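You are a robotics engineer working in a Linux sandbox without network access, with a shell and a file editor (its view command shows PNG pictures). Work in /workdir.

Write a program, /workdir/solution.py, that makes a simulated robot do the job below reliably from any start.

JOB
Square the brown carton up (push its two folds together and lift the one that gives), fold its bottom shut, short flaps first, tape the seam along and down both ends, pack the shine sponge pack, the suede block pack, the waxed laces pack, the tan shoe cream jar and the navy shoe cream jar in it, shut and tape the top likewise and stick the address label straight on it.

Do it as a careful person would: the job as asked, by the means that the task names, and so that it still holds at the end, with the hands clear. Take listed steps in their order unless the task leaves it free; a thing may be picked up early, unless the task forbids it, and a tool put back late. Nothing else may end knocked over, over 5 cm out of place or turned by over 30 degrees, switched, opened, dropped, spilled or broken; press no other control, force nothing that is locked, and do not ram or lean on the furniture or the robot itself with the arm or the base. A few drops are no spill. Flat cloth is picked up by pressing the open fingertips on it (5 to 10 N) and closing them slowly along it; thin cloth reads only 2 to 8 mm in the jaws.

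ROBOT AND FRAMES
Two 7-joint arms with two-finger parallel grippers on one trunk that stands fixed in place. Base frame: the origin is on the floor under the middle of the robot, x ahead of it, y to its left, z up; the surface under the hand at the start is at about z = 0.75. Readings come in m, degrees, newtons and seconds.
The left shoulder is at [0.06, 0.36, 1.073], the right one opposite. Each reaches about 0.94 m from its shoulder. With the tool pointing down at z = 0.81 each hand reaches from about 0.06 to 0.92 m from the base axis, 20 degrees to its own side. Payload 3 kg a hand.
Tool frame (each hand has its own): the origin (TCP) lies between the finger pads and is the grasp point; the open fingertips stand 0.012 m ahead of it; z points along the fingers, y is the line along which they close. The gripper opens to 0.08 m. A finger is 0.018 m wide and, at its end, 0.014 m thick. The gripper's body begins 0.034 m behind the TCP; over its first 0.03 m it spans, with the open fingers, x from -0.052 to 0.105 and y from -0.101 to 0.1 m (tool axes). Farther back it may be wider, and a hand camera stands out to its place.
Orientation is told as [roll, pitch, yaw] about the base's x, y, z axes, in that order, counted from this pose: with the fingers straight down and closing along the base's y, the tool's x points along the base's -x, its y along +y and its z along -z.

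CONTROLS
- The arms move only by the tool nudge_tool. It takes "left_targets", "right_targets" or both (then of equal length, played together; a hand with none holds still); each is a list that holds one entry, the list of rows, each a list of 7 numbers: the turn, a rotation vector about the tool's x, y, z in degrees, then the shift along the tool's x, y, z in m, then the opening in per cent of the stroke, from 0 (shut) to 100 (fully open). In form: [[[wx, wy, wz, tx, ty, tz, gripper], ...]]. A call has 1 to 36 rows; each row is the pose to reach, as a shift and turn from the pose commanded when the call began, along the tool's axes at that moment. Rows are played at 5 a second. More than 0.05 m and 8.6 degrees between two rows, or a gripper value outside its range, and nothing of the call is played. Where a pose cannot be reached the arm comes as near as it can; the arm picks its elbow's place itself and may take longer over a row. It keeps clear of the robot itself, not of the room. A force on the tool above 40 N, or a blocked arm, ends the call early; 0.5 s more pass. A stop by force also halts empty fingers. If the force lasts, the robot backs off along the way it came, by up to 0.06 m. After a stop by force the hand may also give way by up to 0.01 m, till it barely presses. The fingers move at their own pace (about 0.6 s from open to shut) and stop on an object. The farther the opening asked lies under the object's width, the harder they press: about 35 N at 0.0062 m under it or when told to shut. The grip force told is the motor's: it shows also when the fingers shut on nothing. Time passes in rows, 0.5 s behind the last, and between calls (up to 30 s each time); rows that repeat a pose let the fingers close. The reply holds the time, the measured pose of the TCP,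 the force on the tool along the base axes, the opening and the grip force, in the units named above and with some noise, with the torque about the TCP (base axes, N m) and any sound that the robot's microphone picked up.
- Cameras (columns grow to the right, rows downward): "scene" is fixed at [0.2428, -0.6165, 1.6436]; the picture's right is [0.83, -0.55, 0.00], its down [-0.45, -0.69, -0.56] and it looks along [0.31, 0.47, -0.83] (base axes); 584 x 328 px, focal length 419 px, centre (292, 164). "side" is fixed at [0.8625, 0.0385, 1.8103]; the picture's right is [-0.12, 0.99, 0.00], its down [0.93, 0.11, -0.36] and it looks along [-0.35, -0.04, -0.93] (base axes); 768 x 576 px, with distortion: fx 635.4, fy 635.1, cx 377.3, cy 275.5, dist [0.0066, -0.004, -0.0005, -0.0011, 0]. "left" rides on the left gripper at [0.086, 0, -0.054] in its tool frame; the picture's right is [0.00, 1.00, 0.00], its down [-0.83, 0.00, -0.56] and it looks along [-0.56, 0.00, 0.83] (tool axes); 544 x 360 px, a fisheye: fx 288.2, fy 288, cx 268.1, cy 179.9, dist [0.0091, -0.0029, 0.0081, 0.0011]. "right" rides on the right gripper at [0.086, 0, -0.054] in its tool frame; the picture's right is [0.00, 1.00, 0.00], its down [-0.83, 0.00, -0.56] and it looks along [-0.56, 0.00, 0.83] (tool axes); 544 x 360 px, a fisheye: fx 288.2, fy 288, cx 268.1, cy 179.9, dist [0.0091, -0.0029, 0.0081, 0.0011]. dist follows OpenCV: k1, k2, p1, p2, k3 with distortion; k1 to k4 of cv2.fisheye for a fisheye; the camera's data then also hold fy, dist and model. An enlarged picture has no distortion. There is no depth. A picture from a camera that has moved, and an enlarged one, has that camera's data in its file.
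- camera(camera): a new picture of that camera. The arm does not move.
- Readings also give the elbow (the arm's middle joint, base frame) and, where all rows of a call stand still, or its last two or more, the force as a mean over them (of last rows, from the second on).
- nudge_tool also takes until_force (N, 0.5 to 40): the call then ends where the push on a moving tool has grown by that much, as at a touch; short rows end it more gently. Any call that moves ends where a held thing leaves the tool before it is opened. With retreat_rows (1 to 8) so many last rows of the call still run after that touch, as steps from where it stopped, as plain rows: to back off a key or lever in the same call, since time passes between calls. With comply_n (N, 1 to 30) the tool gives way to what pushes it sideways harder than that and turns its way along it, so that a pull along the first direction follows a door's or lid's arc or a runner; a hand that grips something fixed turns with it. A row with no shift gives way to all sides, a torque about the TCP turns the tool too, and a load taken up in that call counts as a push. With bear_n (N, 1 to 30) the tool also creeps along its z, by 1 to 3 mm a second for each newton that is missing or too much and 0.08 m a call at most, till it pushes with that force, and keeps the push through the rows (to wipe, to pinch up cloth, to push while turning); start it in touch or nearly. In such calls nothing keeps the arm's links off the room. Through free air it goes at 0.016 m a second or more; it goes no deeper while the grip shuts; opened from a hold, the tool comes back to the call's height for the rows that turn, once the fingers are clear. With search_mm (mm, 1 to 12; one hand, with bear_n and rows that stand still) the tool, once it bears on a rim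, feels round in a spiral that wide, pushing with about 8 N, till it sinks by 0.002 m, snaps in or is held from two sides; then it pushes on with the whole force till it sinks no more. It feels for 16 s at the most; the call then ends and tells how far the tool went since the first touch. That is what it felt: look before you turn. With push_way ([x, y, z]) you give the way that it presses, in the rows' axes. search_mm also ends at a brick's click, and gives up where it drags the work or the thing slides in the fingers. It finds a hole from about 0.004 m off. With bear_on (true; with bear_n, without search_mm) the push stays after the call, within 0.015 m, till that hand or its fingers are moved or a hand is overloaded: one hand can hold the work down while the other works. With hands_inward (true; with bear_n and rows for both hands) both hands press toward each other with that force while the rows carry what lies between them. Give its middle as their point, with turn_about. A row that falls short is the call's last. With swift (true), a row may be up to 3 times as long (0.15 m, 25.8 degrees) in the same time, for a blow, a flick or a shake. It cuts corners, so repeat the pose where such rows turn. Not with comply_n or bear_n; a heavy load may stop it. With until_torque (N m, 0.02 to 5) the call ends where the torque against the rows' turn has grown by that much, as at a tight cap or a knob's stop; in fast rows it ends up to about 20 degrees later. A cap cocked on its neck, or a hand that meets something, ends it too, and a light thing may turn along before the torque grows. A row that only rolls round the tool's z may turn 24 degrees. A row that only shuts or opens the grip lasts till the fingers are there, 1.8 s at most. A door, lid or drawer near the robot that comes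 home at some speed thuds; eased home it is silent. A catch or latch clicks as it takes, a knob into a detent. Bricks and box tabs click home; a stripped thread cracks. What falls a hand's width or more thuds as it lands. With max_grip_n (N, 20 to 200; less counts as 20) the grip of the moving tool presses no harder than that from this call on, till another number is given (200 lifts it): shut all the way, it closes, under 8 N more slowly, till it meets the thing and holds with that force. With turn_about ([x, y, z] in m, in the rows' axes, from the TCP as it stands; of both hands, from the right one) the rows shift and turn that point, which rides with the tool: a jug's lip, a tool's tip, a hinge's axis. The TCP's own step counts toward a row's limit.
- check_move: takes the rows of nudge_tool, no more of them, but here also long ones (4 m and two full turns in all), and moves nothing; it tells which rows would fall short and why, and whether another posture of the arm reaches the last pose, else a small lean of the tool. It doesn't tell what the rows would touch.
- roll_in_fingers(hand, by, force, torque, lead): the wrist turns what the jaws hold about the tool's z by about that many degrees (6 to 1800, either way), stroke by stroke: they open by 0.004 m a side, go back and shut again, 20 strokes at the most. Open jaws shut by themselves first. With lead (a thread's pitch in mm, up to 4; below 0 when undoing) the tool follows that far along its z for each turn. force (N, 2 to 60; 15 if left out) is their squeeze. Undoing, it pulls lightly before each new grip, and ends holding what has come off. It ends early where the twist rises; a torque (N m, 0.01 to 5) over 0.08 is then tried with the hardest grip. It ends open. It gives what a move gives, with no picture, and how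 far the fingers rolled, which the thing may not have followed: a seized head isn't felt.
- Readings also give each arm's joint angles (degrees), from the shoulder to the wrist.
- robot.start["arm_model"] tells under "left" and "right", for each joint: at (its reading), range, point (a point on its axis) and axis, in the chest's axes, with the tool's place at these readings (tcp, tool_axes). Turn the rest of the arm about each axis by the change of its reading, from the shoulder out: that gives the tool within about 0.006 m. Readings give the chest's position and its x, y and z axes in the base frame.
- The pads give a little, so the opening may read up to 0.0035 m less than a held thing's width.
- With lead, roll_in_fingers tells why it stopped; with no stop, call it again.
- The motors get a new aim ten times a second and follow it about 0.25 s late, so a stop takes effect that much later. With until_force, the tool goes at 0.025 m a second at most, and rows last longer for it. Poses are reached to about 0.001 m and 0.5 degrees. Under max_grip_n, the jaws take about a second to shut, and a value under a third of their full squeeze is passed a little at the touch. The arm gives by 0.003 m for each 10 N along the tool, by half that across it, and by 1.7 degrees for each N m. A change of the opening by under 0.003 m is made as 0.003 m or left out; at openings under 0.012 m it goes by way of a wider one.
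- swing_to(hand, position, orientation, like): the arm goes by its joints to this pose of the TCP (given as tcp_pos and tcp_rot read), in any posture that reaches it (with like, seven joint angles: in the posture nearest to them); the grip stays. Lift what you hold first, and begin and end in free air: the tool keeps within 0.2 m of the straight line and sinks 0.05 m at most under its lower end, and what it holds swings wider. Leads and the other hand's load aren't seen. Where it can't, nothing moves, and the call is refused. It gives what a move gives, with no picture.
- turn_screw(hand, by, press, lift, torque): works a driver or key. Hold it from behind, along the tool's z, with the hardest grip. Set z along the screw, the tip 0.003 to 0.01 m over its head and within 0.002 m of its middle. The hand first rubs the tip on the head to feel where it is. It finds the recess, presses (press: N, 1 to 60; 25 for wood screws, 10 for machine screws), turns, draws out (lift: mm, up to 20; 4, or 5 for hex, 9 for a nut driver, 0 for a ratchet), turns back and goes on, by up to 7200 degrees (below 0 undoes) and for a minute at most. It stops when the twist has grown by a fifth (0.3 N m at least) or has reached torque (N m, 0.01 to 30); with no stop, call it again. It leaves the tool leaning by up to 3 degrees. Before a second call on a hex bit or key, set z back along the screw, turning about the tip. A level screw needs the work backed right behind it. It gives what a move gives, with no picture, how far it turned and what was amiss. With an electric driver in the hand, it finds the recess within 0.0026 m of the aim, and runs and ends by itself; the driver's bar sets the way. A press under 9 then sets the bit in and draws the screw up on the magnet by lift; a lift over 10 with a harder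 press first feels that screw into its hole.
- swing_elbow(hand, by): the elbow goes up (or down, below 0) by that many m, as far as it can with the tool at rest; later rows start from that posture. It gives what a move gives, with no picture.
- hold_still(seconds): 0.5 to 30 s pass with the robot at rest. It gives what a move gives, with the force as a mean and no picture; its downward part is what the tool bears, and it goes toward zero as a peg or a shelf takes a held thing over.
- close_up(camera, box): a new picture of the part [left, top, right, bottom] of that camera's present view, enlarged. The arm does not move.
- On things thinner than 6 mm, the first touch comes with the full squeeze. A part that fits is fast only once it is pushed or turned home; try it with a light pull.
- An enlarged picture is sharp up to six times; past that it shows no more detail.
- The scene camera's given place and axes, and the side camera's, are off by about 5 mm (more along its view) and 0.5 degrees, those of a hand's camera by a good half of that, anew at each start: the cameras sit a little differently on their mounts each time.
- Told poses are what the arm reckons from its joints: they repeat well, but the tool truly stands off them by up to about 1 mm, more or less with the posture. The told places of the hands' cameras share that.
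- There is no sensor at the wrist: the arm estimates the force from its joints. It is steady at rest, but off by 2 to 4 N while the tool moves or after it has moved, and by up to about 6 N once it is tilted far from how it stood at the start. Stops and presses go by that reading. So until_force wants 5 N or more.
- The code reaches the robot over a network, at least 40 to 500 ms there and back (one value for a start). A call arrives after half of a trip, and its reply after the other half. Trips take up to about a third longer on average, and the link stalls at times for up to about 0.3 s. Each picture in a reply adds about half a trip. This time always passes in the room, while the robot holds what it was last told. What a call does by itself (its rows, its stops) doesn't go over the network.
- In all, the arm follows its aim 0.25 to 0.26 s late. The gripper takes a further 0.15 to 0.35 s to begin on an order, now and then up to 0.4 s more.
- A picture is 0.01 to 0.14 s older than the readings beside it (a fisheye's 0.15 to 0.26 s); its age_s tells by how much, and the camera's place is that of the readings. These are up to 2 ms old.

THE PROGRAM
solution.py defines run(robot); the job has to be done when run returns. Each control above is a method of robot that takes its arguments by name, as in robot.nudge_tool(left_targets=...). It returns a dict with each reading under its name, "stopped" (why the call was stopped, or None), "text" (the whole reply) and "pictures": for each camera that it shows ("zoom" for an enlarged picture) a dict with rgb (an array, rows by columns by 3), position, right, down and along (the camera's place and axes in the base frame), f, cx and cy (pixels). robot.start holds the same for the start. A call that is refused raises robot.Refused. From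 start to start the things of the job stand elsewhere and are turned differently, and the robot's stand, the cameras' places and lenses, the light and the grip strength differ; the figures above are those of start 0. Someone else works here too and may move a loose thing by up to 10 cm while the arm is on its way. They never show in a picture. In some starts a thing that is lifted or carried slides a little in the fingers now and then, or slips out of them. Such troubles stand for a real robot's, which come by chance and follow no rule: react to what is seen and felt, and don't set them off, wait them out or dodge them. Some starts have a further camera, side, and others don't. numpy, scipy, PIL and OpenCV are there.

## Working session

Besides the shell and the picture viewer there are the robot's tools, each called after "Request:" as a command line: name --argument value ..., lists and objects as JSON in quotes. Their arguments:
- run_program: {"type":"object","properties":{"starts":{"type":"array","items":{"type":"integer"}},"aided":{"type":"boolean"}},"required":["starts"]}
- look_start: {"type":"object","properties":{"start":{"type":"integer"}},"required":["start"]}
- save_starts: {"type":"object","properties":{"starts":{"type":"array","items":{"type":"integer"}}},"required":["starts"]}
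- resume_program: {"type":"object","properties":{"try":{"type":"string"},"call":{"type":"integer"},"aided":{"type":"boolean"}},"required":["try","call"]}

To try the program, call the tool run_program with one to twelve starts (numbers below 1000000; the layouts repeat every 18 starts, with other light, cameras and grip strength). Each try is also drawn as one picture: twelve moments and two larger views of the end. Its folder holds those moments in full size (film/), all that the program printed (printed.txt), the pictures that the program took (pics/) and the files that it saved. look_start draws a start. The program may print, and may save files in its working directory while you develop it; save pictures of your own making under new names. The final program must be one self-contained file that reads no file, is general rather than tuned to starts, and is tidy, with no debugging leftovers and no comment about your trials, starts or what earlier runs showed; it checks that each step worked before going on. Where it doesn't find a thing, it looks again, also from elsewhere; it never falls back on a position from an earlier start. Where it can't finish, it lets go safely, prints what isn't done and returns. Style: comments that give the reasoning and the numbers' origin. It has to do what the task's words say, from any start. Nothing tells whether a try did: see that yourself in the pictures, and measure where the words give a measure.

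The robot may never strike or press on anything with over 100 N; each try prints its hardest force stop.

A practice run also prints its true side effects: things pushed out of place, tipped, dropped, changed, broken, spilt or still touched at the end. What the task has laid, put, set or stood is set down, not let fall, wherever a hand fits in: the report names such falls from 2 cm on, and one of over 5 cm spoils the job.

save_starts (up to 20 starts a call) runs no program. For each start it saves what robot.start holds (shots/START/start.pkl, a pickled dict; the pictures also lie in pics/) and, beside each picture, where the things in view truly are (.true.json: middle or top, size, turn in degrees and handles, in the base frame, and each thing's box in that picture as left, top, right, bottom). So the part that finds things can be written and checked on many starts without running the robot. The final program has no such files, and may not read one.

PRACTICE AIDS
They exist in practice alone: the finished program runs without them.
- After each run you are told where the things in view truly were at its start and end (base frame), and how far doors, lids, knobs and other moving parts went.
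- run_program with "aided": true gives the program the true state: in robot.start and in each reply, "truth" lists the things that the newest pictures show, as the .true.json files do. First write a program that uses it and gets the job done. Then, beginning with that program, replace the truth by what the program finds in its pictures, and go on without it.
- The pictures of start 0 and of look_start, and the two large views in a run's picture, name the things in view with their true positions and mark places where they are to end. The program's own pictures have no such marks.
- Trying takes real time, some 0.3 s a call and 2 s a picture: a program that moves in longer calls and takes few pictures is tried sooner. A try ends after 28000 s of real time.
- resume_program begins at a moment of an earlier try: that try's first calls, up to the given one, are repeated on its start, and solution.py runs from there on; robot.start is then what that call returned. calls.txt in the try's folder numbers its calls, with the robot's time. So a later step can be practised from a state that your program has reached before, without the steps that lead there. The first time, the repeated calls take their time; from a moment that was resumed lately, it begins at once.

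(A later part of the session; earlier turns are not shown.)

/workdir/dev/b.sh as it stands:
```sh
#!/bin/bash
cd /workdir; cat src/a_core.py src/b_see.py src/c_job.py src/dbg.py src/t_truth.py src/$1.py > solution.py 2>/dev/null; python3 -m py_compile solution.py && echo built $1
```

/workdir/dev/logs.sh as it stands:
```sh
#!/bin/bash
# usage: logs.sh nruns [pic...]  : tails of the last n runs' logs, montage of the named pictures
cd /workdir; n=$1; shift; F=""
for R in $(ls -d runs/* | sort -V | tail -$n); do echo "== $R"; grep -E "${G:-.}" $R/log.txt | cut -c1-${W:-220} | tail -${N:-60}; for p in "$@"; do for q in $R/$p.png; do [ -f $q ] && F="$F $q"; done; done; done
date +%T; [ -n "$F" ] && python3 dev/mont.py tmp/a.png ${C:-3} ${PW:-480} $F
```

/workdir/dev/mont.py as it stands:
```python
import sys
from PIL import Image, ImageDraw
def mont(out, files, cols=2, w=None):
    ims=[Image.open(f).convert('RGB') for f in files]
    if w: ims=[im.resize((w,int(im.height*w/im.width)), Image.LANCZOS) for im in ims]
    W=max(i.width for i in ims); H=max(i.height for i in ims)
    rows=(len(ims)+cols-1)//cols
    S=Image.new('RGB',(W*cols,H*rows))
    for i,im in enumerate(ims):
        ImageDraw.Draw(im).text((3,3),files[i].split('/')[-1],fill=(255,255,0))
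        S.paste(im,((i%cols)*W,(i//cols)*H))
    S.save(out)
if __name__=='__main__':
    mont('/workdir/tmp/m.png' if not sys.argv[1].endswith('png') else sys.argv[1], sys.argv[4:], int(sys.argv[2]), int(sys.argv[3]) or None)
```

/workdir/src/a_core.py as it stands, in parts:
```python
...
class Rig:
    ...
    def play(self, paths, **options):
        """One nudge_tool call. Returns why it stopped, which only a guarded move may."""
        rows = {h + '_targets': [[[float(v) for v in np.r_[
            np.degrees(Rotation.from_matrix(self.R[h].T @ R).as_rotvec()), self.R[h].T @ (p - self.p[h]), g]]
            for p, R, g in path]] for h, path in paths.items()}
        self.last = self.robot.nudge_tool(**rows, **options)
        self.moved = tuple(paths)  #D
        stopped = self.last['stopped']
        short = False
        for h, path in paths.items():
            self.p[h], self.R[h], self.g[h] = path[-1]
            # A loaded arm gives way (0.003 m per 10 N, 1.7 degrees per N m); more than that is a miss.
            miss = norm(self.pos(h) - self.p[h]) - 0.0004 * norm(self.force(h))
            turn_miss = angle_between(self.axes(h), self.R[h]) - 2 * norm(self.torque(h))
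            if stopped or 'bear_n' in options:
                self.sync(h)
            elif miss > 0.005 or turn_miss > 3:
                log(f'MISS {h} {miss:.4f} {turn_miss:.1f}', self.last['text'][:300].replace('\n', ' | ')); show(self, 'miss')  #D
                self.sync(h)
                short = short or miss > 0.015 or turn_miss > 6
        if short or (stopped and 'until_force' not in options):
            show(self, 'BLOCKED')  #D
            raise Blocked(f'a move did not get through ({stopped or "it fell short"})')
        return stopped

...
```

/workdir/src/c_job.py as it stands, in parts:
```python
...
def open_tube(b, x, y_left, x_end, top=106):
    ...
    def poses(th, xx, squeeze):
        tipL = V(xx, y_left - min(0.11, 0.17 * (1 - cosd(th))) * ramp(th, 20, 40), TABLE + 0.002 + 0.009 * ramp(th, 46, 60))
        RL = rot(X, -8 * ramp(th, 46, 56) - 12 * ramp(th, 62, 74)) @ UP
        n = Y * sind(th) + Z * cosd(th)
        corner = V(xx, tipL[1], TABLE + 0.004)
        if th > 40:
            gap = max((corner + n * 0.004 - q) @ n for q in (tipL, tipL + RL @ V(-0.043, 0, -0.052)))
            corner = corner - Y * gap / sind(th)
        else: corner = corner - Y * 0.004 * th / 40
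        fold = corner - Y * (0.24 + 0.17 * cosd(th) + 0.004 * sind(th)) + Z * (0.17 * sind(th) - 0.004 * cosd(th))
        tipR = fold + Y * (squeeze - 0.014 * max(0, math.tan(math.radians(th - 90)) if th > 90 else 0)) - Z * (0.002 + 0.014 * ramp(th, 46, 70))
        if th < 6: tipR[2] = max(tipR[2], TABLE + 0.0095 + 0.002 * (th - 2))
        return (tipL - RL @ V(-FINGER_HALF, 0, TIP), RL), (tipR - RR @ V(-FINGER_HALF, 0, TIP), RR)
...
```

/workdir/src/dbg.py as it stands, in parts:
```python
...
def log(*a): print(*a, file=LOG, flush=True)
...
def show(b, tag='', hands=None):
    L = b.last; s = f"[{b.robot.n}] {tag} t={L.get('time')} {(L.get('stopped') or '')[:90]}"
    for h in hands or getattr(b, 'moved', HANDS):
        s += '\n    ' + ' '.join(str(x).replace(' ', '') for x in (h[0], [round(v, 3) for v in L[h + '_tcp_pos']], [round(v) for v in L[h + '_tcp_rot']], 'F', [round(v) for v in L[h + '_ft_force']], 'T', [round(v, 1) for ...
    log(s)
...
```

Request:
run_program --starts '[5,14]' --aided true

```text
start 5: the program ran to its end; ended at 57 s after 26 calls; force stops 1, the hardest at 42 N; side effects: carton right is still touched; carton back is still touched; carton left is still touched; picture: runs/039_start5/film.png
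truly, at the start (base frame, m): brown carton middle [0.538, 0.111, 0.752], turned -91.0 degrees; shine sponge pack middle [0.554, 0.326, 0.777], turned -96.0 degrees; brown carton inside top [0.494, 0.112, 0.838], turned -91.0 degrees; suede block pack middle [0.555, 0.431, 0.772], turned 0.0 degrees; waxed laces pack middle [0.447, 0.289, 0.77], turned -3.0 degrees; tan shoe cream jar middle [0.436, 0.448, 0.779], turned -93.0 degrees; navy shoe cream jar middle [0.431, 0.368, 0.779], turned -93.0 degrees; address label middle [0.506, -0.399, 0.834], turned -88.0 degrees; brown carton back top flap middle [0.628, -0.061, 0.762], turned to 0.0 degrees (shut 90.0, open 0.0); brown carton back wall middle [0.534, -0.059, 0.762], turned to 178.0 degrees (shut 90.0, open 0.0); order board middle [0.499, 0.369, 0.754], turned -93.0 degrees; brown carton front top flap middle [0.632, 0.109, 0.752], turned to 0.0 degrees (shut 90.0, open 0.0); brown carton left top flap middle [0.629, 0.144, 0.759], turned to 0.0 degrees (shut 90.0, open 0.0); red tape gun middle [0.576, -0.24, 0.788], turned 2.0 degrees; brown carton back bottom flap middle [0.441, -0.057, 0.762], turned to 0.0 degrees (shut 90.0, open 0.0); brown carton left wall middle [0.539, 0.146, 0.759], turned to 2.0 degrees (shut 90.0, open 0.0)
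truly, at the end (base frame, m): brown carton middle [0.601, -0.003, 0.752], turned -90.0 degrees; shine sponge pack middle [0.554, 0.328, 0.777], turned -96.0 degrees; suede block pack middle [0.555, 0.433, 0.772], turned 0.0 degrees; waxed laces pack middle [0.447, 0.291, 0.77], turned -3.0 degrees; tan shoe cream jar middle [0.436, 0.449, 0.779], turned -93.0 degrees; navy shoe cream jar middle [0.431, 0.37, 0.779], turned -93.0 degrees; address label middle [0.506, -0.399, 0.834], turned -88.0 degrees; brown carton left wall middle [0.601, 0.112, 0.839], turned to 85.0 degrees (shut 90.0, open 0.0); brown carton right wall middle [0.6, -0.132, 0.838], turned to 85.0 degrees (shut 90.0, open 0.0); brown carton left top flap middle [0.691, 0.111, 0.839], turned to 0.3 degrees (shut 90.0, open 0.0); brown carton left bottom flap middle [0.511, 0.112, 0.839], turned to 0.0 degrees (shut 90.0, open 0.0); brown carton back wall middle [0.601, -0.018, 0.925], turned to 95.0 degrees (shut 90.0, open 0.0); brown carton right top flap middle [0.69, -0.132, 0.838], turned to -0.1 degrees (shut 90.0, open 0.0); brown carton right bottom flap middle [0.511, -0.132, 0.838], turned to -0.0 degrees (shut 90.0, open 0.0); black polish lid middle [0.71, 0.26, 0.764], turned -80.0 degrees; black polish tin middle [0.71, 0.26, 0.758], turned -80.0 degrees
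truly, parts that move: brown carton back top flap turns from 90 (shut) to 0 (open) degrees: 0 at the start, 0 to 0.4 on the way, 0.4 at the end; brown carton back wall turns from 90 (shut) to 0 (open) degrees: 178 at the start, 95 to 178 on the way, 95 at the end; brown carton front top flap turns from 90 (shut) to 0 (open) degrees: 0 at the start, 0 to 0.1 on the way, 0.1 at the end; brown carton left top flap turns from 90 (shut) to 0 (open) degrees: 0 at the start, 0 to 0.3 on the way, 0.3 at the end; brown carton back bottom flap turns from 90 (shut) to 0 (open) degrees: 0 at the start, 0 to 0 on the way, 0 at the end; brown carton left wall turns from 90 (shut) to 0 (open) degrees: 2 at the start, 2 to 85 on the way, 85 at the end; brown carton left bottom flap turns from 90 (shut) to 0 (open) degrees: 0 at the start, 0 to 0 on the way, 0 at the end; brown carton front bottom flap turns from 90 (shut) to 0 (open) degrees: 0 at the start, 0 to 0 on the way, 0 at the end
ABORT a move did not get through (stopped in row 21 (right hand): the force on the tool passed its limit at 42 N (the readings are from after the stop); the commanded pose is now the measured one)

start 14: the program ran to its end; ended at 49 s after 26 calls; force stops 1, the hardest at 43 N; side effects: carton right is still touched; carton back is still touched; carton left is still touched; picture: runs/039_start14/film.png
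truly, at the start (base frame, m): brown carton middle [0.738, 0.008, 0.752], turned -96.0 degrees; shine sponge pack middle [0.755, 0.224, 0.777], turned -94.0 degrees; brown carton inside top [0.694, 0.013, 0.838], turned -96.0 degrees; suede block pack middle [0.751, 0.329, 0.772], turned 2.0 degrees; waxed laces pack middle [0.65, 0.183, 0.77], turned -1.0 degrees; tan shoe cream jar middle [0.632, 0.341, 0.779], turned -91.0 degrees; navy shoe cream jar middle [0.631, 0.261, 0.779], turned -91.0 degrees; address label middle [0.683, -0.507, 0.834], turned -91.0 degrees; brown carton back bottom flap middle [0.627, -0.15, 0.762], turned to 0.0 degrees (shut 90.0, open 0.0); brown carton back wall middle [0.72, -0.16, 0.762], turned to 178.0 degrees (shut 90.0, open 0.0); brown carton back top flap middle [0.814, -0.17, 0.762], turned to 0.0 degrees (shut 90.0, open 0.0); red tape gun middle [0.758, -0.35, 0.788], turned -1.0 degrees; brown carton front bottom flap middle [0.645, 0.019, 0.752], turned to 0.0 degrees (shut 90.0, open 0.0); order board middle [0.698, 0.265, 0.754], turned -91.0 degrees; brown carton left bottom flap middle [0.653, 0.053, 0.759], turned to 0.0 degrees (shut 90.0, open 0.0); brown carton left wall middle [0.742, 0.043, 0.759], turned to 2.0 degrees (shut 90.0, open 0.0)
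truly, at the end (base frame, m): brown carton middle [0.631, -0.098, 0.752], turned -90.0 degrees; shine sponge pack middle [0.755, 0.224, 0.777], turned -94.0 degrees; suede block pack middle [0.751, 0.329, 0.772], turned 2.0 degrees; waxed laces pack middle [0.65, 0.183, 0.77], turned -1.0 degrees; tan shoe cream jar middle [0.632, 0.341, 0.779], turned -91.0 degrees; navy shoe cream jar middle [0.631, 0.261, 0.779], turned -91.0 degrees; address label middle [0.683, -0.507, 0.834], turned -91.0 degrees; brown carton left wall middle [0.631, 0.01, 0.838], turned to 80.5 degrees (shut 90.0, open 0.0); brown carton right wall middle [0.63, -0.234, 0.837], turned to 80.4 degrees (shut 90.0, open 0.0); brown carton left top flap middle [0.721, 0.009, 0.838], turned to 0.3 degrees (shut 90.0, open 0.0); brown carton left bottom flap middle [0.541, 0.01, 0.838], turned to 0.0 degrees (shut 90.0, open 0.0); brown carton back wall middle [0.631, -0.126, 0.923], turned to 99.6 degrees (shut 90.0, open 0.0); brown carton right top flap middle [0.72, -0.234, 0.837], turned to -0.1 degrees (shut 90.0, open 0.0); brown carton right bottom flap middle [0.54, -0.234, 0.837], turned to -0.0 degrees (shut 90.0, open 0.0); brown carton back top flap middle [0.725, -0.126, 0.923], turned to 0.4 degrees (shut 90.0, open 0.0); brown carton back bottom flap middle [0.537, -0.126, 0.923], turned to 0.0 degrees (shut 90.0, open 0.0)
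truly, parts that move: brown carton back bottom flap turns from 90 (shut) to 0 (open) degrees: 0 at the start, 0 to 0 on the way, 0 at the end; brown carton back wall turns from 90 (shut) to 0 (open) degrees: 178 at the start, 99 to 178 on the way, 99.6 at the end; brown carton back top flap turns from 90 (shut) to 0 (open) degrees: 0 at the start, 0 to 0.4 on the way, 0.4 at the end; brown carton front bottom flap turns from 90 (shut) to 0 (open) degrees: 0 at the start, 0 to 0 on the way, -0 at the end; brown carton left bottom flap turns from 90 (shut) to 0 (open) degrees: 0 at the start, 0 to 0 on the way, 0 at the end; brown carton left wall turns from 90 (shut) to 0 (open) degrees: 2 at the start, 2 to 81 on the way, 80.5 at the end; brown carton left top flap turns from 90 (shut) to 0 (open) degrees: 0 at the start, 0 to 0.3 on the way, 0.3 at the end; brown carton front top flap turns from 90 (shut) to 0 (open) degrees: 0 at the start, 0 to 0.2 on the way, 0.2 at the end
ABORT a move did not get through (stopped in row 23 (right hand): the force on the tool passed its limit at 43 N (the readings are from after the stop); the commanded pose is now the measured one)
```

```bash
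cd /workdir; N=70 W=170 C=2 dev/logs.sh 2 open stood abort
```

```text
== runs/039_start5
[4] truth: C@[0.538,0.111,0.752] y-91.0 t0; inside@[0.494,0.112,0.838] y-91.0 tNone
flat [0.53700977 0.02623631 0.75      ] -1.0 [ 0.48212564 -0.25974837  0.834     ] -0.18465766341788925 0.25713417727102333
[8] near t=16.5 
    l [0.619,0.155,0.776] [0,0,-91] F [0,0,0] T [0.2,0.1,0.1] w 0.0 q [-35,61,59,110,-68,54,-31] sw 49
    r [0.616,-0.06,0.777] [0,0,89] F [2,0,1] T [0.0,0.1,0.1] w 0.0 q [-22,64,58,102,-67,56,-24] sw 50
[9] bear t=19.2 
    l [0.619,0.155,0.772] [0,0,-91] F [-2,1,9] T [-0.1,-0.0,0.1] w 0.0 q [-35,62,58,110,-69,53,-31] sw 49
    r [0.616,-0.06,0.775] [0,0,89] F [0,-3,9] T [0.1,0.2,0.1] w 0.0 q [-22,64,57,102,-67,56,-24] sw 50
[10] slid t=22.7 
    l [0.523,0.153,0.772] [0,0,-90] F [3,0,7] T [0.1,-0.0,-0.1] w 0.0 q [-40,53,59,128,-72,46,-20] sw 44
    r [0.523,-0.062,0.775] [0,0,90] F [6,-2,7] T [0.3,0.3,-0.0] w 0.0 q [-26,56,58,120,-69,49,-14] sw 46
[13] truth: C@[0.443,0.108,0.752] y-90.0 t0; inside@[0.398,0.108,0.838] y-90.0 tNone; back top=0; left top=0; front top=0; back wall=178; left wall=2; left bot=0; back bo
to [0.44212564 0.02334234 0.75      ] is [0.4425 0.023  0.75  ] 0.0
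[17] down t=33.5 
    l [0.443,0.242,0.764] [0,0,-90] F [0,0,2] T [0.2,-0.1,-0.1] w 0.0476 q [-64,57,66,145,-88,50,-17] sw 52
    r [0.442,-0.197,0.771] [0,0,90] F [1,-1,1] T [0.1,0.1,0.0] w 0.0481 q [-56,54,65,143,-84,47,-13] sw 49
[18] near t=35.0 
    r [0.443,-0.185,0.772] [0,0,90] F [0,-3,0] T [0.4,-0.1,-0.0] w 0.0481 q [-54,54,65,142,-83,48,-12] sw 49
[19] squeeze t=37.5 
    l [0.443,0.248,0.764] [0,0,-90] F [0,11,4] T [0.2,-0.1,-0.4] w 0.0476 q [-65,56,66,145,-88,50,-18] sw 52
    r [0.443,-0.179,0.772] [0,1,90] F [0,-21,4] T [0.0,-0.0,0.2] w 0.0481 q [-52,54,65,142,-83,48,-11] sw 49
[20] 28 t=42.4 
    l [0.443,0.238,0.764] [0,0,-90] F [0,8,2] T [0.1,0.2,-0.1] w 0.0476 q [-64,58,66,145,-88,50,-16] sw 53
    r [0.443,-0.173,0.841] [0,0,90] F [2,-7,0] T [0.1,0.3,0.1] w 0.0481 q [-61,50,79,145,-72,52,-16] sw 49
[21] truth: left wall=26
[22] 69 t=49.3 
    l [0.483,0.143,0.769] [0,-14,-90] F [-2,15,-1] T [0.3,0.1,-0.2] w 0.0476 q [-55,69,65,135,-86,44,-18] sw 62
    r [0.483,-0.198,0.915] [0,0,90] F [-6,-16,24] T [0.1,-0.0,0.1] w 0.0481 q [-70,50,91,141,-62,61,-27] sw 50
[23] truth: left wall=64
[24] BLOCKED t=55.0 stopped in row 21 (right hand): the force on the tool passed its limit at 42 N (the readin
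    l [0.602,0.145,0.768] [0,-22,-90] F [1,0,-1] T [0.2,-0.0,-0.2] w 0.0476 q [-51,79,66,116,-76,44,-35] sw 69
    r [0.601,-0.146,0.935] [0,0,90] F [1,-5,3] T [0.2,0.1,0.1] w 0.0481 q [-47,53,79,115,-58,67,-32] sw 52
ABORT Blocked('a move did not get through (stopped in row 21 (right hand): the force on the tool passed its limit at 42 N (the readings are from after the stop); the comm
[26] truth: C@[0.601,-0.003,0.752] y-90.0 t0; inside@[0.556,-0.003,0.838] y-90.0 tNone; left wall=85; left top=0; left bot=0; back wall=95; right top=-0; right bot=-0
== runs/039_start14
[4] truth: C@[0.738,0.008,0.752] y-96.0 t0; inside@[0.694,0.013,0.838] y-96.0 tNone
flat [ 0.7293713  -0.07618588  0.75      ] -6.0 [ 0.66644623 -0.36668973  0.834     ] -0.29347778526610613 0.15126630052107604
[8] near t=13.6 
    l [0.822,0.044,0.781] [15,0,-96] F [-1,1,2] T [-0.2,-0.0,0.0] w 0.0 q [0,80,48,51,-63,54,-51] sw 48
    r [0.799,-0.168,0.78] [-15,0,84] F [0,1,1] T [0.1,0.0,0.0] w 0.0 q [-18,69,47,77,-68,48,-36] sw 43
[9] bear t=16.0 
    l [0.825,0.045,0.774] [15,0,-96] F [-3,1,7] T [-0.1,0.0,0.1] w 0.0 q [1,82,48,49,-63,54,-52] sw 48
    r [0.802,-0.169,0.778] [-15,0,84] F [-4,0,8] T [0.1,0.0,-0.0] w 0.0 q [-17,70,46,76,-68,48,-36] sw 43
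[10] slid t=19.6 
    l [0.711,0.044,0.773] [16,0,-90] F [3,1,13] T [0.0,0.1,0.1] w 0.0 q [-8,62,43,88,-70,42,-24] sw 38
    r [0.71,-0.171,0.777] [-15,0,90] F [4,1,13] T [0.1,0.0,-0.1] w 0.0 q [-25,58,45,101,-74,37,-28] sw 38
MISS left 0.0070 0.1 time: 20.9 | left_tcp_pos: [0.7092, 0.0446, 0.8857] | left_tcp_rot: [15.3, 0.2, -90.4] | left_ft_force: [-0.5, -2.0, 1.3] | left_torque: [0.13, 0.06,
[11] miss t=20.9 
    l [0.709,0.045,0.886] [15,0,-90] F [0,-2,1] T [0.1,0.1,0.0] w 0.0 q [-13,51,50,93,-61,49,-29] sw 37
    r [0.708,-0.17,0.889] [-15,0,90] F [-1,1,0] T [0.1,-0.1,-0.0] w 0.0 q [-32,47,56,106,-63,44,-35] sw 37
MISS right 0.0072 0.1 time: 20.9 | left_tcp_pos: [0.7092, 0.0446, 0.8857] | left_tcp_rot: [15.3, 0.2, -90.4] | left_ft_force: [-0.5, -2.0, 1.3] | left_torque: [0.13, 0.06
[11] miss t=20.9 
    l [0.709,0.045,0.886] [15,0,-90] F [0,-2,1] T [0.1,0.1,0.0] w 0.0 q [-13,51,50,93,-61,49,-29] sw 37
    r [0.708,-0.17,0.889] [-15,0,90] F [-1,1,0] T [0.1,-0.1,-0.0] w 0.0 q [-32,47,56,106,-63,44,-35] sw 37
[13] truth: C@[0.628,-0.001,0.752] y-90.0 t0; inside@[0.583,0.0,0.838] y-90.0 tNone; left top=0; back top=0; front top=0; back wall=178; left wall=2; left bot=0; back bot
to [ 0.62644623 -0.08547779  0.75      ] is [ 0.6275 -0.085   0.75  ] 0.0
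[17] down t=29.1 
    l [0.628,0.135,0.764] [0,0,-90] F [-1,1,0] T [-0.2,-0.2,0.0] w 0.0479 q [-34,69,62,106,-74,59,-28] sw 57
    r [0.627,-0.305,0.771] [0,0,90] F [0,2,1] T [-0.1,0.1,-0.0] w 0.0476 q [-54,62,61,115,-73,54,-42] sw 52
[18] near t=30.3 
    r [0.627,-0.293,0.772] [0,0,90] F [-2,1,0] T [-0.0,-0.2,0.0] w 0.0476 q [-53,62,61,115,-73,54,-41] sw 52
[19] squeeze t=32.5 
    l [0.629,0.14,0.764] [0,0,-90] F [0,12,3] T [0.1,-0.1,-0.1] w 0.0479 q [-35,69,62,106,-74,59,-28] sw 57
    r [0.629,-0.286,0.771] [0,1,90] F [0,-12,1] T [-0.1,-0.0,0.2] w 0.0476 q [-52,63,61,114,-74,55,-40] sw 53
[20] 28 t=37.0 
    l [0.628,0.129,0.764] [0,0,-90] F [0,7,0] T [0.1,0.0,-0.2] w 0.0479 q [-34,70,62,105,-75,60,-28] sw 58
    r [0.628,-0.281,0.841] [0,0,90] F [-1,-4,0] T [0.1,-0.1,0.0] w 0.0476 q [-56,58,69,117,-67,60,-42] sw 52
[21] truth: left wall=26
[22] 69 t=43.2 
    l [0.629,0.036,0.769] [0,-14,-90] F [-1,16,0] T [0.1,-0.1,0.0] w 0.0479 q [-30,78,66,100,-74,51,-28] sw 66
    r [0.629,-0.306,0.914] [0,0,90] F [0,-10,16] T [0.1,0.2,0.1] w 0.0476 q [-64,53,78,118,-60,65,-47] sw 52
[23] truth: left wall=63
[24] BLOCKED t=48.5 stopped in row 23 (right hand): the force on the tool passed its limit at 43 N (the readin
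    l [0.632,0.041,0.77] [0,-24,-90] F [-1,3,1] T [-0.3,-0.3,0.2] w 0.0479 q [-35,82,67,103,-74,44,-32] sw 70
    r [0.631,-0.255,0.933] [0,0,90] F [-2,-3,4] T [0.1,0.1,0.1] w 0.0479 q [-58,52,79,116,-58,66,-43] sw 51
ABORT Blocked('a move did not get through (stopped in row 23 (right hand): the force on the tool passed its limit at 43 N (the readings are from after the stop); the comm
[26] truth: C@[0.631,-0.098,0.752] y-90.0 t0; inside@[0.586,-0.098,0.838] y-90.0 tNone; left wall=80; left top=0; left bot=0; back wall=100; right top=-0; right bot=-0; b
09:16:28
```

```bash
cd /workdir; sed -i 's/Z \* (0.002 + 0.014 \* ramp(th, 46, 70))/Z * (0.002 + 0.014 * ramp(th, 78, 96))/' src/c_job.py; sed -i "s/if not ended: pass//" src/c_job.py; python3 - <<'E'
s=open('/workdir/src/a_core.py').read()
s=s.replace("""                log(f'MISS {h} {miss:.4f} {turn_miss:.1f}', self.last['text'][:300].replace('\\n', ' | ')); show(self, 'miss')  #D""","""                log(f'MISS {h} {miss:.4f} {turn_miss:.1f}', [l[:200] for l in self.last['text'].split('\\n') if 'short' in l])  #D""")
open('/workdir/src/a_core.py','w').write(s)
E
dev/b.sh m1; grep -n "" runs/039_start5/calls.txt | sed -n 18,22p | cut -c1-100
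```

```text
built m1
18:18 35.0 s nudge_tool
19:19 37.5 s nudge_tool
20:20 42.4 s nudge_tool
21:21 42.8 s camera
22:22 49.3 s nudge_tool
```

Request:
run_program --starts '[5,14]' --aided true

```text
start 5: the program ran to its end; ended at 56 s after 26 calls; force stops 1, the hardest at 41 N; side effects: carton right is still touched; carton back is still touched; carton left is still touched; picture: runs/040_start5/film.png
truly, at the start (base frame, m): brown carton middle [0.538, 0.111, 0.752], turned -91.0 degrees; shine sponge pack middle [0.554, 0.326, 0.777], turned -96.0 degrees; brown carton inside top [0.494, 0.112, 0.838], turned -91.0 degrees; suede block pack middle [0.555, 0.431, 0.772], turned 0.0 degrees; waxed laces pack middle [0.447, 0.289, 0.77], turned -3.0 degrees; tan shoe cream jar middle [0.436, 0.448, 0.779], turned -93.0 degrees; navy shoe cream jar middle [0.431, 0.368, 0.779], turned -93.0 degrees; address label middle [0.506, -0.399, 0.834], turned -88.0 degrees; brown carton back top flap middle [0.628, -0.061, 0.762], turned to 0.0 degrees (shut 90.0, open 0.0); brown carton back wall middle [0.534, -0.059, 0.762], turned to 178.0 degrees (shut 90.0, open 0.0); order board middle [0.499, 0.369, 0.754], turned -93.0 degrees; brown carton front top flap middle [0.632, 0.109, 0.752], turned to 0.0 degrees (shut 90.0, open 0.0); brown carton left top flap middle [0.629, 0.144, 0.759], turned to 0.0 degrees (shut 90.0, open 0.0); red tape gun middle [0.576, -0.24, 0.788], turned 2.0 degrees; brown carton back bottom flap middle [0.441, -0.057, 0.762], turned to 0.0 degrees (shut 90.0, open 0.0); brown carton left wall middle [0.539, 0.146, 0.759], turned to 2.0 degrees (shut 90.0, open 0.0)
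truly, at the end (base frame, m): brown carton middle [0.601, -0.006, 0.752], turned -90.0 degrees; shine sponge pack middle [0.554, 0.326, 0.777], turned -96.0 degrees; suede block pack middle [0.555, 0.432, 0.772], turned 0.0 degrees; waxed laces pack middle [0.447, 0.289, 0.77], turned -3.0 degrees; tan shoe cream jar middle [0.436, 0.448, 0.779], turned -93.0 degrees; navy shoe cream jar middle [0.431, 0.368, 0.779], turned -93.0 degrees; address label middle [0.506, -0.399, 0.834], turned -88.0 degrees; brown carton left wall middle [0.6, 0.108, 0.839], turned to 84.9 degrees (shut 90.0, open 0.0); brown carton right wall middle [0.601, -0.135, 0.838], turned to 84.9 degrees (shut 90.0, open 0.0); brown carton left top flap middle [0.69, 0.108, 0.838], turned to 0.3 degrees (shut 90.0, open 0.0); brown carton left bottom flap middle [0.511, 0.108, 0.839], turned to 0.0 degrees (shut 90.0, open 0.0); brown carton back wall middle [0.601, -0.021, 0.925], turned to 95.1 degrees (shut 90.0, open 0.0); brown carton right top flap middle [0.691, -0.135, 0.838], turned to -0.1 degrees (shut 90.0, open 0.0); brown carton right bottom flap middle [0.511, -0.135, 0.838], turned to -0.0 degrees (shut 90.0, open 0.0); brown carton back top flap middle [0.694, -0.021, 0.924], turned to 0.4 degrees (shut 90.0, open 0.0); brown carton back bottom flap middle [0.507, -0.021, 0.925], turned to 0.0 degrees (shut 90.0, open 0.0)
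truly, parts that move: brown carton back top flap turns from 90 (shut) to 0 (open) degrees: 0 at the start, 0 to 0.4 on the way, 0.4 at the end; brown carton back wall turns from 90 (shut) to 0 (open) degrees: 178 at the start, 95.1 to 178 on the way, 95.1 at the end; brown carton front top flap turns from 90 (shut) to 0 (open) degrees: 0 at the start, 0 to 0.1 on the way, 0 at the end; brown carton left top flap turns from 90 (shut) to 0 (open) degrees: 0 at the start, 0 to 0.3 on the way, 0.3 at the end; brown carton back bottom flap turns from 90 (shut) to 0 (open) degrees: 0 at the start, 0 to 0 on the way, 0 at the end; brown carton left wall turns from 90 (shut) to 0 (open) degrees: 2 at the start, 2 to 85 on the way, 84.9 at the end; brown carton left bottom flap turns from 90 (shut) to 0 (open) degrees: 0 at the start, 0 to 0 on the way, 0 at the end; brown carton front bottom flap turns from 90 (shut) to 0 (open) degrees: 0 at the start, 0 to 0 on the way, -0 at the end
ABORT a move did not get through (stopped in row 20 (right hand): the force on the tool passed its limit at 41 N (the readings are from after the stop); the commanded pose is now the measured one)

start 14: the program ran to its end; ended at 49 s after 26 calls; force stops 1, the hardest at 41 N; side effects: carton right is still touched; carton back is still touched; carton left is still touched; picture: runs/040_start14/film.png
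truly, at the start (base frame, m): brown carton middle [0.738, 0.008, 0.752], turned -96.0 degrees; shine sponge pack middle [0.755, 0.224, 0.777], turned -94.0 degrees; brown carton inside top [0.694, 0.013, 0.838], turned -96.0 degrees; suede block pack middle [0.751, 0.329, 0.772], turned 2.0 degrees; waxed laces pack middle [0.65, 0.183, 0.77], turned -1.0 degrees; tan shoe cream jar middle [0.632, 0.341, 0.779], turned -91.0 degrees; navy shoe cream jar middle [0.631, 0.261, 0.779], turned -91.0 degrees; address label middle [0.683, -0.507, 0.834], turned -91.0 degrees; brown carton back bottom flap middle [0.627, -0.15, 0.762], turned to 0.0 degrees (shut 90.0, open 0.0); brown carton back wall middle [0.72, -0.16, 0.762], turned to 178.0 degrees (shut 90.0, open 0.0); brown carton back top flap middle [0.814, -0.17, 0.762], turned to 0.0 degrees (shut 90.0, open 0.0); red tape gun middle [0.758, -0.35, 0.788], turned -1.0 degrees; brown carton front bottom flap middle [0.645, 0.019, 0.752], turned to 0.0 degrees (shut 90.0, open 0.0); order board middle [0.698, 0.265, 0.754], turned -91.0 degrees; brown carton left bottom flap middle [0.653, 0.053, 0.759], turned to 0.0 degrees (shut 90.0, open 0.0); brown carton left wall middle [0.742, 0.043, 0.759], turned to 2.0 degrees (shut 90.0, open 0.0)
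truly, at the end (base frame, m): brown carton middle [0.629, -0.104, 0.752], turned -90.0 degrees; shine sponge pack middle [0.755, 0.224, 0.777], turned -94.0 degrees; suede block pack middle [0.751, 0.329, 0.772], turned 2.0 degrees; waxed laces pack middle [0.65, 0.183, 0.77], turned -1.0 degrees; tan shoe cream jar middle [0.632, 0.341, 0.779], turned -91.0 degrees; navy shoe cream jar middle [0.631, 0.261, 0.779], turned -91.0 degrees; address label middle [0.683, -0.507, 0.834], turned -91.0 degrees; brown carton left wall middle [0.63, 0.006, 0.838], turned to 81.9 degrees (shut 90.0, open 0.0); brown carton right wall middle [0.629, -0.238, 0.838], turned to 81.9 degrees (shut 90.0, open 0.0); brown carton left top flap middle [0.72, 0.006, 0.838], turned to 0.3 degrees (shut 90.0, open 0.0); brown carton left bottom flap middle [0.54, 0.006, 0.838], turned to 0.0 degrees (shut 90.0, open 0.0); brown carton back wall middle [0.629, -0.128, 0.924], turned to 98.1 degrees (shut 90.0, open 0.0); brown carton right top flap middle [0.719, -0.238, 0.837], turned to -0.1 degrees (shut 90.0, open 0.0); brown carton right bottom flap middle [0.539, -0.238, 0.837], turned to -0.0 degrees (shut 90.0, open 0.0); brown carton back top flap middle [0.723, -0.128, 0.923], turned to 0.4 degrees (shut 90.0, open 0.0); brown carton back bottom flap middle [0.536, -0.128, 0.924], turned to 0.0 degrees (shut 90.0, open 0.0)
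truly, parts that move: brown carton back bottom flap turns from 90 (shut) to 0 (open) degrees: 0 at the start, 0 to 0 on the way, 0 at the end; brown carton back wall turns from 90 (shut) to 0 (open) degrees: 178 at the start, 98.1 to 178 on the way, 98.1 at the end; brown carton back top flap turns from 90 (shut) to 0 (open) degrees: 0 at the start, 0 to 0.4 on the way, 0.4 at the end; brown carton front bottom flap turns from 90 (shut) to 0 (open) degrees: 0 at the start, 0 to 0 on the way, -0 at the end; brown carton left bottom flap turns from 90 (shut) to 0 (open) degrees: 0 at the start, 0 to 0 on the way, 0 at the end; brown carton left wall turns from 90 (shut) to 0 (open) degrees: 2 at the start, 2 to 81.9 on the way, 81.9 at the end; brown carton left top flap turns from 90 (shut) to 0 (open) degrees: 0 at the start, 0 to 0.3 on the way, 0.3 at the end; brown carton front top flap turns from 90 (shut) to 0 (open) degrees: 0 at the start, 0 to 0.2 on the way, 0.2 at the end
ABORT a move did not get through (stopped in row 22 (right hand): the force on the tool passed its limit at 41 N (the readings are from after the stop); the commanded pose is now the measured one)
```

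```bash
cd /workdir; N=38 W=170 C=2 dev/logs.sh 2 open stood abort
```

```text
== runs/040_start5
[4] truth: C@[0.538,0.111,0.752] y-91.0 t0; inside@[0.494,0.112,0.838] y-91.0 tNone
flat [0.53700977 0.02623631 0.75      ] -1.0 [ 0.48212564 -0.25974837  0.834     ] -0.18465766341788925 0.25713417727102333
[8] near t=16.3 
    l [0.62,0.155,0.776] [0,0,-91] F [0,0,0] T [0.1,0.1,0.0] w 0.0 q [-35,61,59,110,-69,54,-31] sw 50
    r [0.616,-0.06,0.777] [0,0,89] F [2,0,0] T [-0.0,0.0,0.1] w 0.0 q [-22,64,58,102,-66,56,-24] sw 50
[9] bear t=19.0 
    l [0.619,0.155,0.772] [0,0,-91] F [-2,1,8] T [-0.0,0.0,-0.1] w 0.0 q [-35,62,58,110,-69,53,-31] sw 49
    r [0.616,-0.06,0.775] [0,0,89] F [0,-2,7] T [-0.2,0.1,0.2] w 0.0 q [-22,64,57,102,-66,56,-24] sw 50
[10] slid t=22.5 
    l [0.523,0.153,0.772] [0,0,-90] F [2,1,7] T [0.2,0.0,-0.1] w 0.0 q [-40,53,59,128,-72,46,-20] sw 45
    r [0.523,-0.062,0.775] [0,0,90] F [6,-1,6] T [0.3,0.3,0.1] w 0.0 q [-27,56,58,120,-70,48,-14] sw 46
[13] truth: C@[0.443,0.107,0.752] y-90.0 t0; inside@[0.398,0.107,0.838] y-90.0 tNone; back top=0; left top=0; front top=0; back wall=178; left wall=2; left bot=0; back bo
to [0.44212564 0.02334234 0.75      ] is [0.4425 0.022  0.75  ] 0.0
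[17] down t=33.2 
    l [0.442,0.242,0.764] [0,0,-90] F [0,0,2] T [0.0,0.1,0.0] w 0.0476 q [-64,56,65,145,-88,49,-17] sw 52
    r [0.442,-0.198,0.772] [0,0,90] F [1,-1,0] T [0.4,0.1,0.1] w 0.0481 q [-56,54,65,143,-84,47,-14] sw 49
[18] near t=34.7 
    r [0.443,-0.186,0.771] [0,0,90] F [0,-2,-1] T [0.3,-0.1,0.1] w 0.0481 q [-54,54,65,142,-83,48,-12] sw 49
[19] squeeze t=37.2 
    l [0.443,0.247,0.764] [0,0,-90] F [0,12,3] T [0.2,-0.1,-0.1] w 0.0476 q [-65,56,66,145,-88,50,-18] sw 52
    r [0.443,-0.18,0.771] [0,1,90] F [-1,-21,2] T [0.3,-0.2,0.2] w 0.0481 q [-52,54,65,142,-83,48,-11] sw 49
[20] 28 t=42.1 
    l [0.443,0.237,0.764] [0,0,-90] F [0,9,2] T [0.1,0.3,-0.1] w 0.0476 q [-63,57,65,145,-88,50,-16] sw 52
    r [0.443,-0.173,0.842] [0,0,90] F [2,-8,1] T [0.1,0.2,-0.0] w 0.0481 q [-61,50,79,145,-72,52,-16] sw 49
[21] truth: left wall=26
[22] 69 t=49.1 
    l [0.483,0.136,0.77] [0,-15,-90] F [0,0,-1] T [0.2,-0.0,-0.1] w 0.0476 q [-54,69,65,135,-86,44,-17] sw 62
    r [0.483,-0.196,0.921] [0,0,90] F [0,-3,-1] T [0.2,-0.1,0.0] w 0.0481 q [-70,50,92,141,-61,62,-27] sw 51
[23] truth: left wall=67
[24] BLOCKED t=54.6 stopped in row 20 (right hand): the force on the tool passed its limit at 41 N (the readin
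    l [0.602,0.141,0.77] [0,-22,-90] F [1,1,0] T [0.1,0.1,-0.1] w 0.0476 q [-50,79,66,116,-76,45,-35] sw 69
    r [0.601,-0.15,0.935] [0,0,90] F [0,-5,3] T [0.1,-0.0,-0.0] w 0.0478 q [-48,53,79,116,-58,66,-33] sw 52
ABORT Blocked('a move did not get through (stopped in row 20 (right hand): the force on the tool passed its limit at 41 N (the readings are from after the stop); the comm
[26] truth: C@[0.601,-0.006,0.752] y-90.0 t0; inside@[0.556,-0.006,0.838] y-90.0 tNone; left wall=85; left top=0; left bot=0; back wall=95; right top=-0; right bot=-0; ba
== runs/040_start14
[4] truth: C@[0.738,0.008,0.752] y-96.0 t0; inside@[0.694,0.013,0.838] y-96.0 tNone
flat [ 0.7293713  -0.07618588  0.75      ] -6.0 [ 0.66644623 -0.36668973  0.834     ] -0.29347778526610613 0.15126630052107604
[8] near t=13.6 
    l [0.822,0.044,0.781] [15,0,-96] F [-1,1,2] T [-0.2,-0.0,0.0] w 0.0 q [0,80,48,51,-63,54,-51] sw 48
    r [0.799,-0.168,0.78] [-15,0,84] F [0,1,1] T [0.1,0.0,0.0] w 0.0 q [-18,69,47,77,-68,48,-36] sw 43
[9] bear t=16.0 
    l [0.825,0.045,0.774] [15,0,-96] F [-3,1,7] T [-0.1,0.0,0.1] w 0.0 q [1,82,48,49,-63,54,-52] sw 48
    r [0.802,-0.169,0.778] [-15,0,84] F [-4,0,8] T [0.1,0.0,-0.0] w 0.0 q [-17,70,46,76,-68,48,-36] sw 43
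[10] slid t=19.6 
    l [0.711,0.044,0.773] [16,0,-90] F [3,1,13] T [0.0,0.1,0.1] w 0.0 q [-8,62,43,88,-70,42,-24] sw 38
    r [0.71,-0.171,0.777] [-15,0,90] F [4,1,13] T [0.1,0.0,-0.1] w 0.0 q [-25,58,45,101,-74,37,-28] sw 38
MISS left 0.0070 0.1 []
MISS right 0.0072 0.1 []
[13] truth: C@[0.628,-0.001,0.752] y-90.0 t0; inside@[0.583,0.0,0.838] y-90.0 tNone; left top=0; back top=0; front top=0; back wall=178; left wall=2; left bot=0; back bot
to [ 0.62644623 -0.08547779  0.75      ] is [ 0.6275 -0.085   0.75  ] 0.0
[17] down t=29.1 
    l [0.628,0.135,0.764] [0,0,-90] F [-1,1,0] T [-0.2,-0.2,0.0] w 0.0479 q [-34,69,62,106,-74,59,-28] sw 57
    r [0.627,-0.305,0.771] [0,0,90] F [0,2,1] T [-0.1,0.1,-0.0] w 0.0476 q [-54,62,61,115,-73,54,-42] sw 52
[18] near t=30.3 
    r [0.627,-0.293,0.772] [0,0,90] F [-2,1,0] T [-0.0,-0.2,0.0] w 0.0476 q [-53,62,61,115,-73,54,-41] sw 52
[19] squeeze t=32.5 
    l [0.629,0.14,0.764] [0,0,-90] F [0,12,3] T [0.1,-0.1,-0.1] w 0.0479 q [-35,69,62,106,-74,59,-28] sw 57
    r [0.629,-0.286,0.771] [0,1,90] F [0,-12,1] T [-0.1,-0.0,0.2] w 0.0476 q [-52,63,61,114,-74,55,-40] sw 53
[20] 28 t=37.0 
    l [0.628,0.129,0.764] [0,0,-90] F [0,7,0] T [0.1,0.0,-0.2] w 0.0479 q [-34,70,62,105,-75,60,-28] sw 58
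    r [0.628,-0.281,0.841] [0,0,90] F [-1,-4,0] T [0.1,-0.1,0.0] w 0.0476 q [-56,58,69,117,-67,60,-42] sw 52
[21] truth: left wall=26
[22] 69 t=43.2 
    l [0.627,0.029,0.77] [0,-15,-90] F [-1,1,0] T [0.1,-0.1,0.1] w 0.0479 q [-29,78,66,100,-74,51,-27] sw 66
    r [0.627,-0.302,0.921] [0,0,90] F [0,0,-1] T [0.0,-0.0,-0.1] w 0.0479 q [-64,52,79,118,-59,65,-47] sw 51
[23] truth: left wall=67
[24] BLOCKED t=48.2 stopped in row 22 (right hand): the force on the tool passed its limit at 41 N (the readin
    l [0.63,0.038,0.77] [0,-23,-90] F [0,4,0] T [-0.4,-0.1,0.1] w 0.0479 q [-34,81,66,103,-74,44,-31] sw 69
    r [0.629,-0.257,0.934] [0,0,90] F [-2,-2,3] T [-0.2,-0.1,-0.0] w 0.0476 q [-59,52,79,116,-58,66,-44] sw 51
ABORT Blocked('a move did not get through (stopped in row 22 (right hand): the force on the tool passed its limit at 41 N (the readings are from after the stop); the comm
[26] truth: C@[0.629,-0.104,0.752] y-90.0 t0; inside@[0.585,-0.104,0.838] y-90.0 tNone; left wall=82; left top=0; left bot=0; back wall=98; right top=-0; right bot=-0; ba
09:19:38
```

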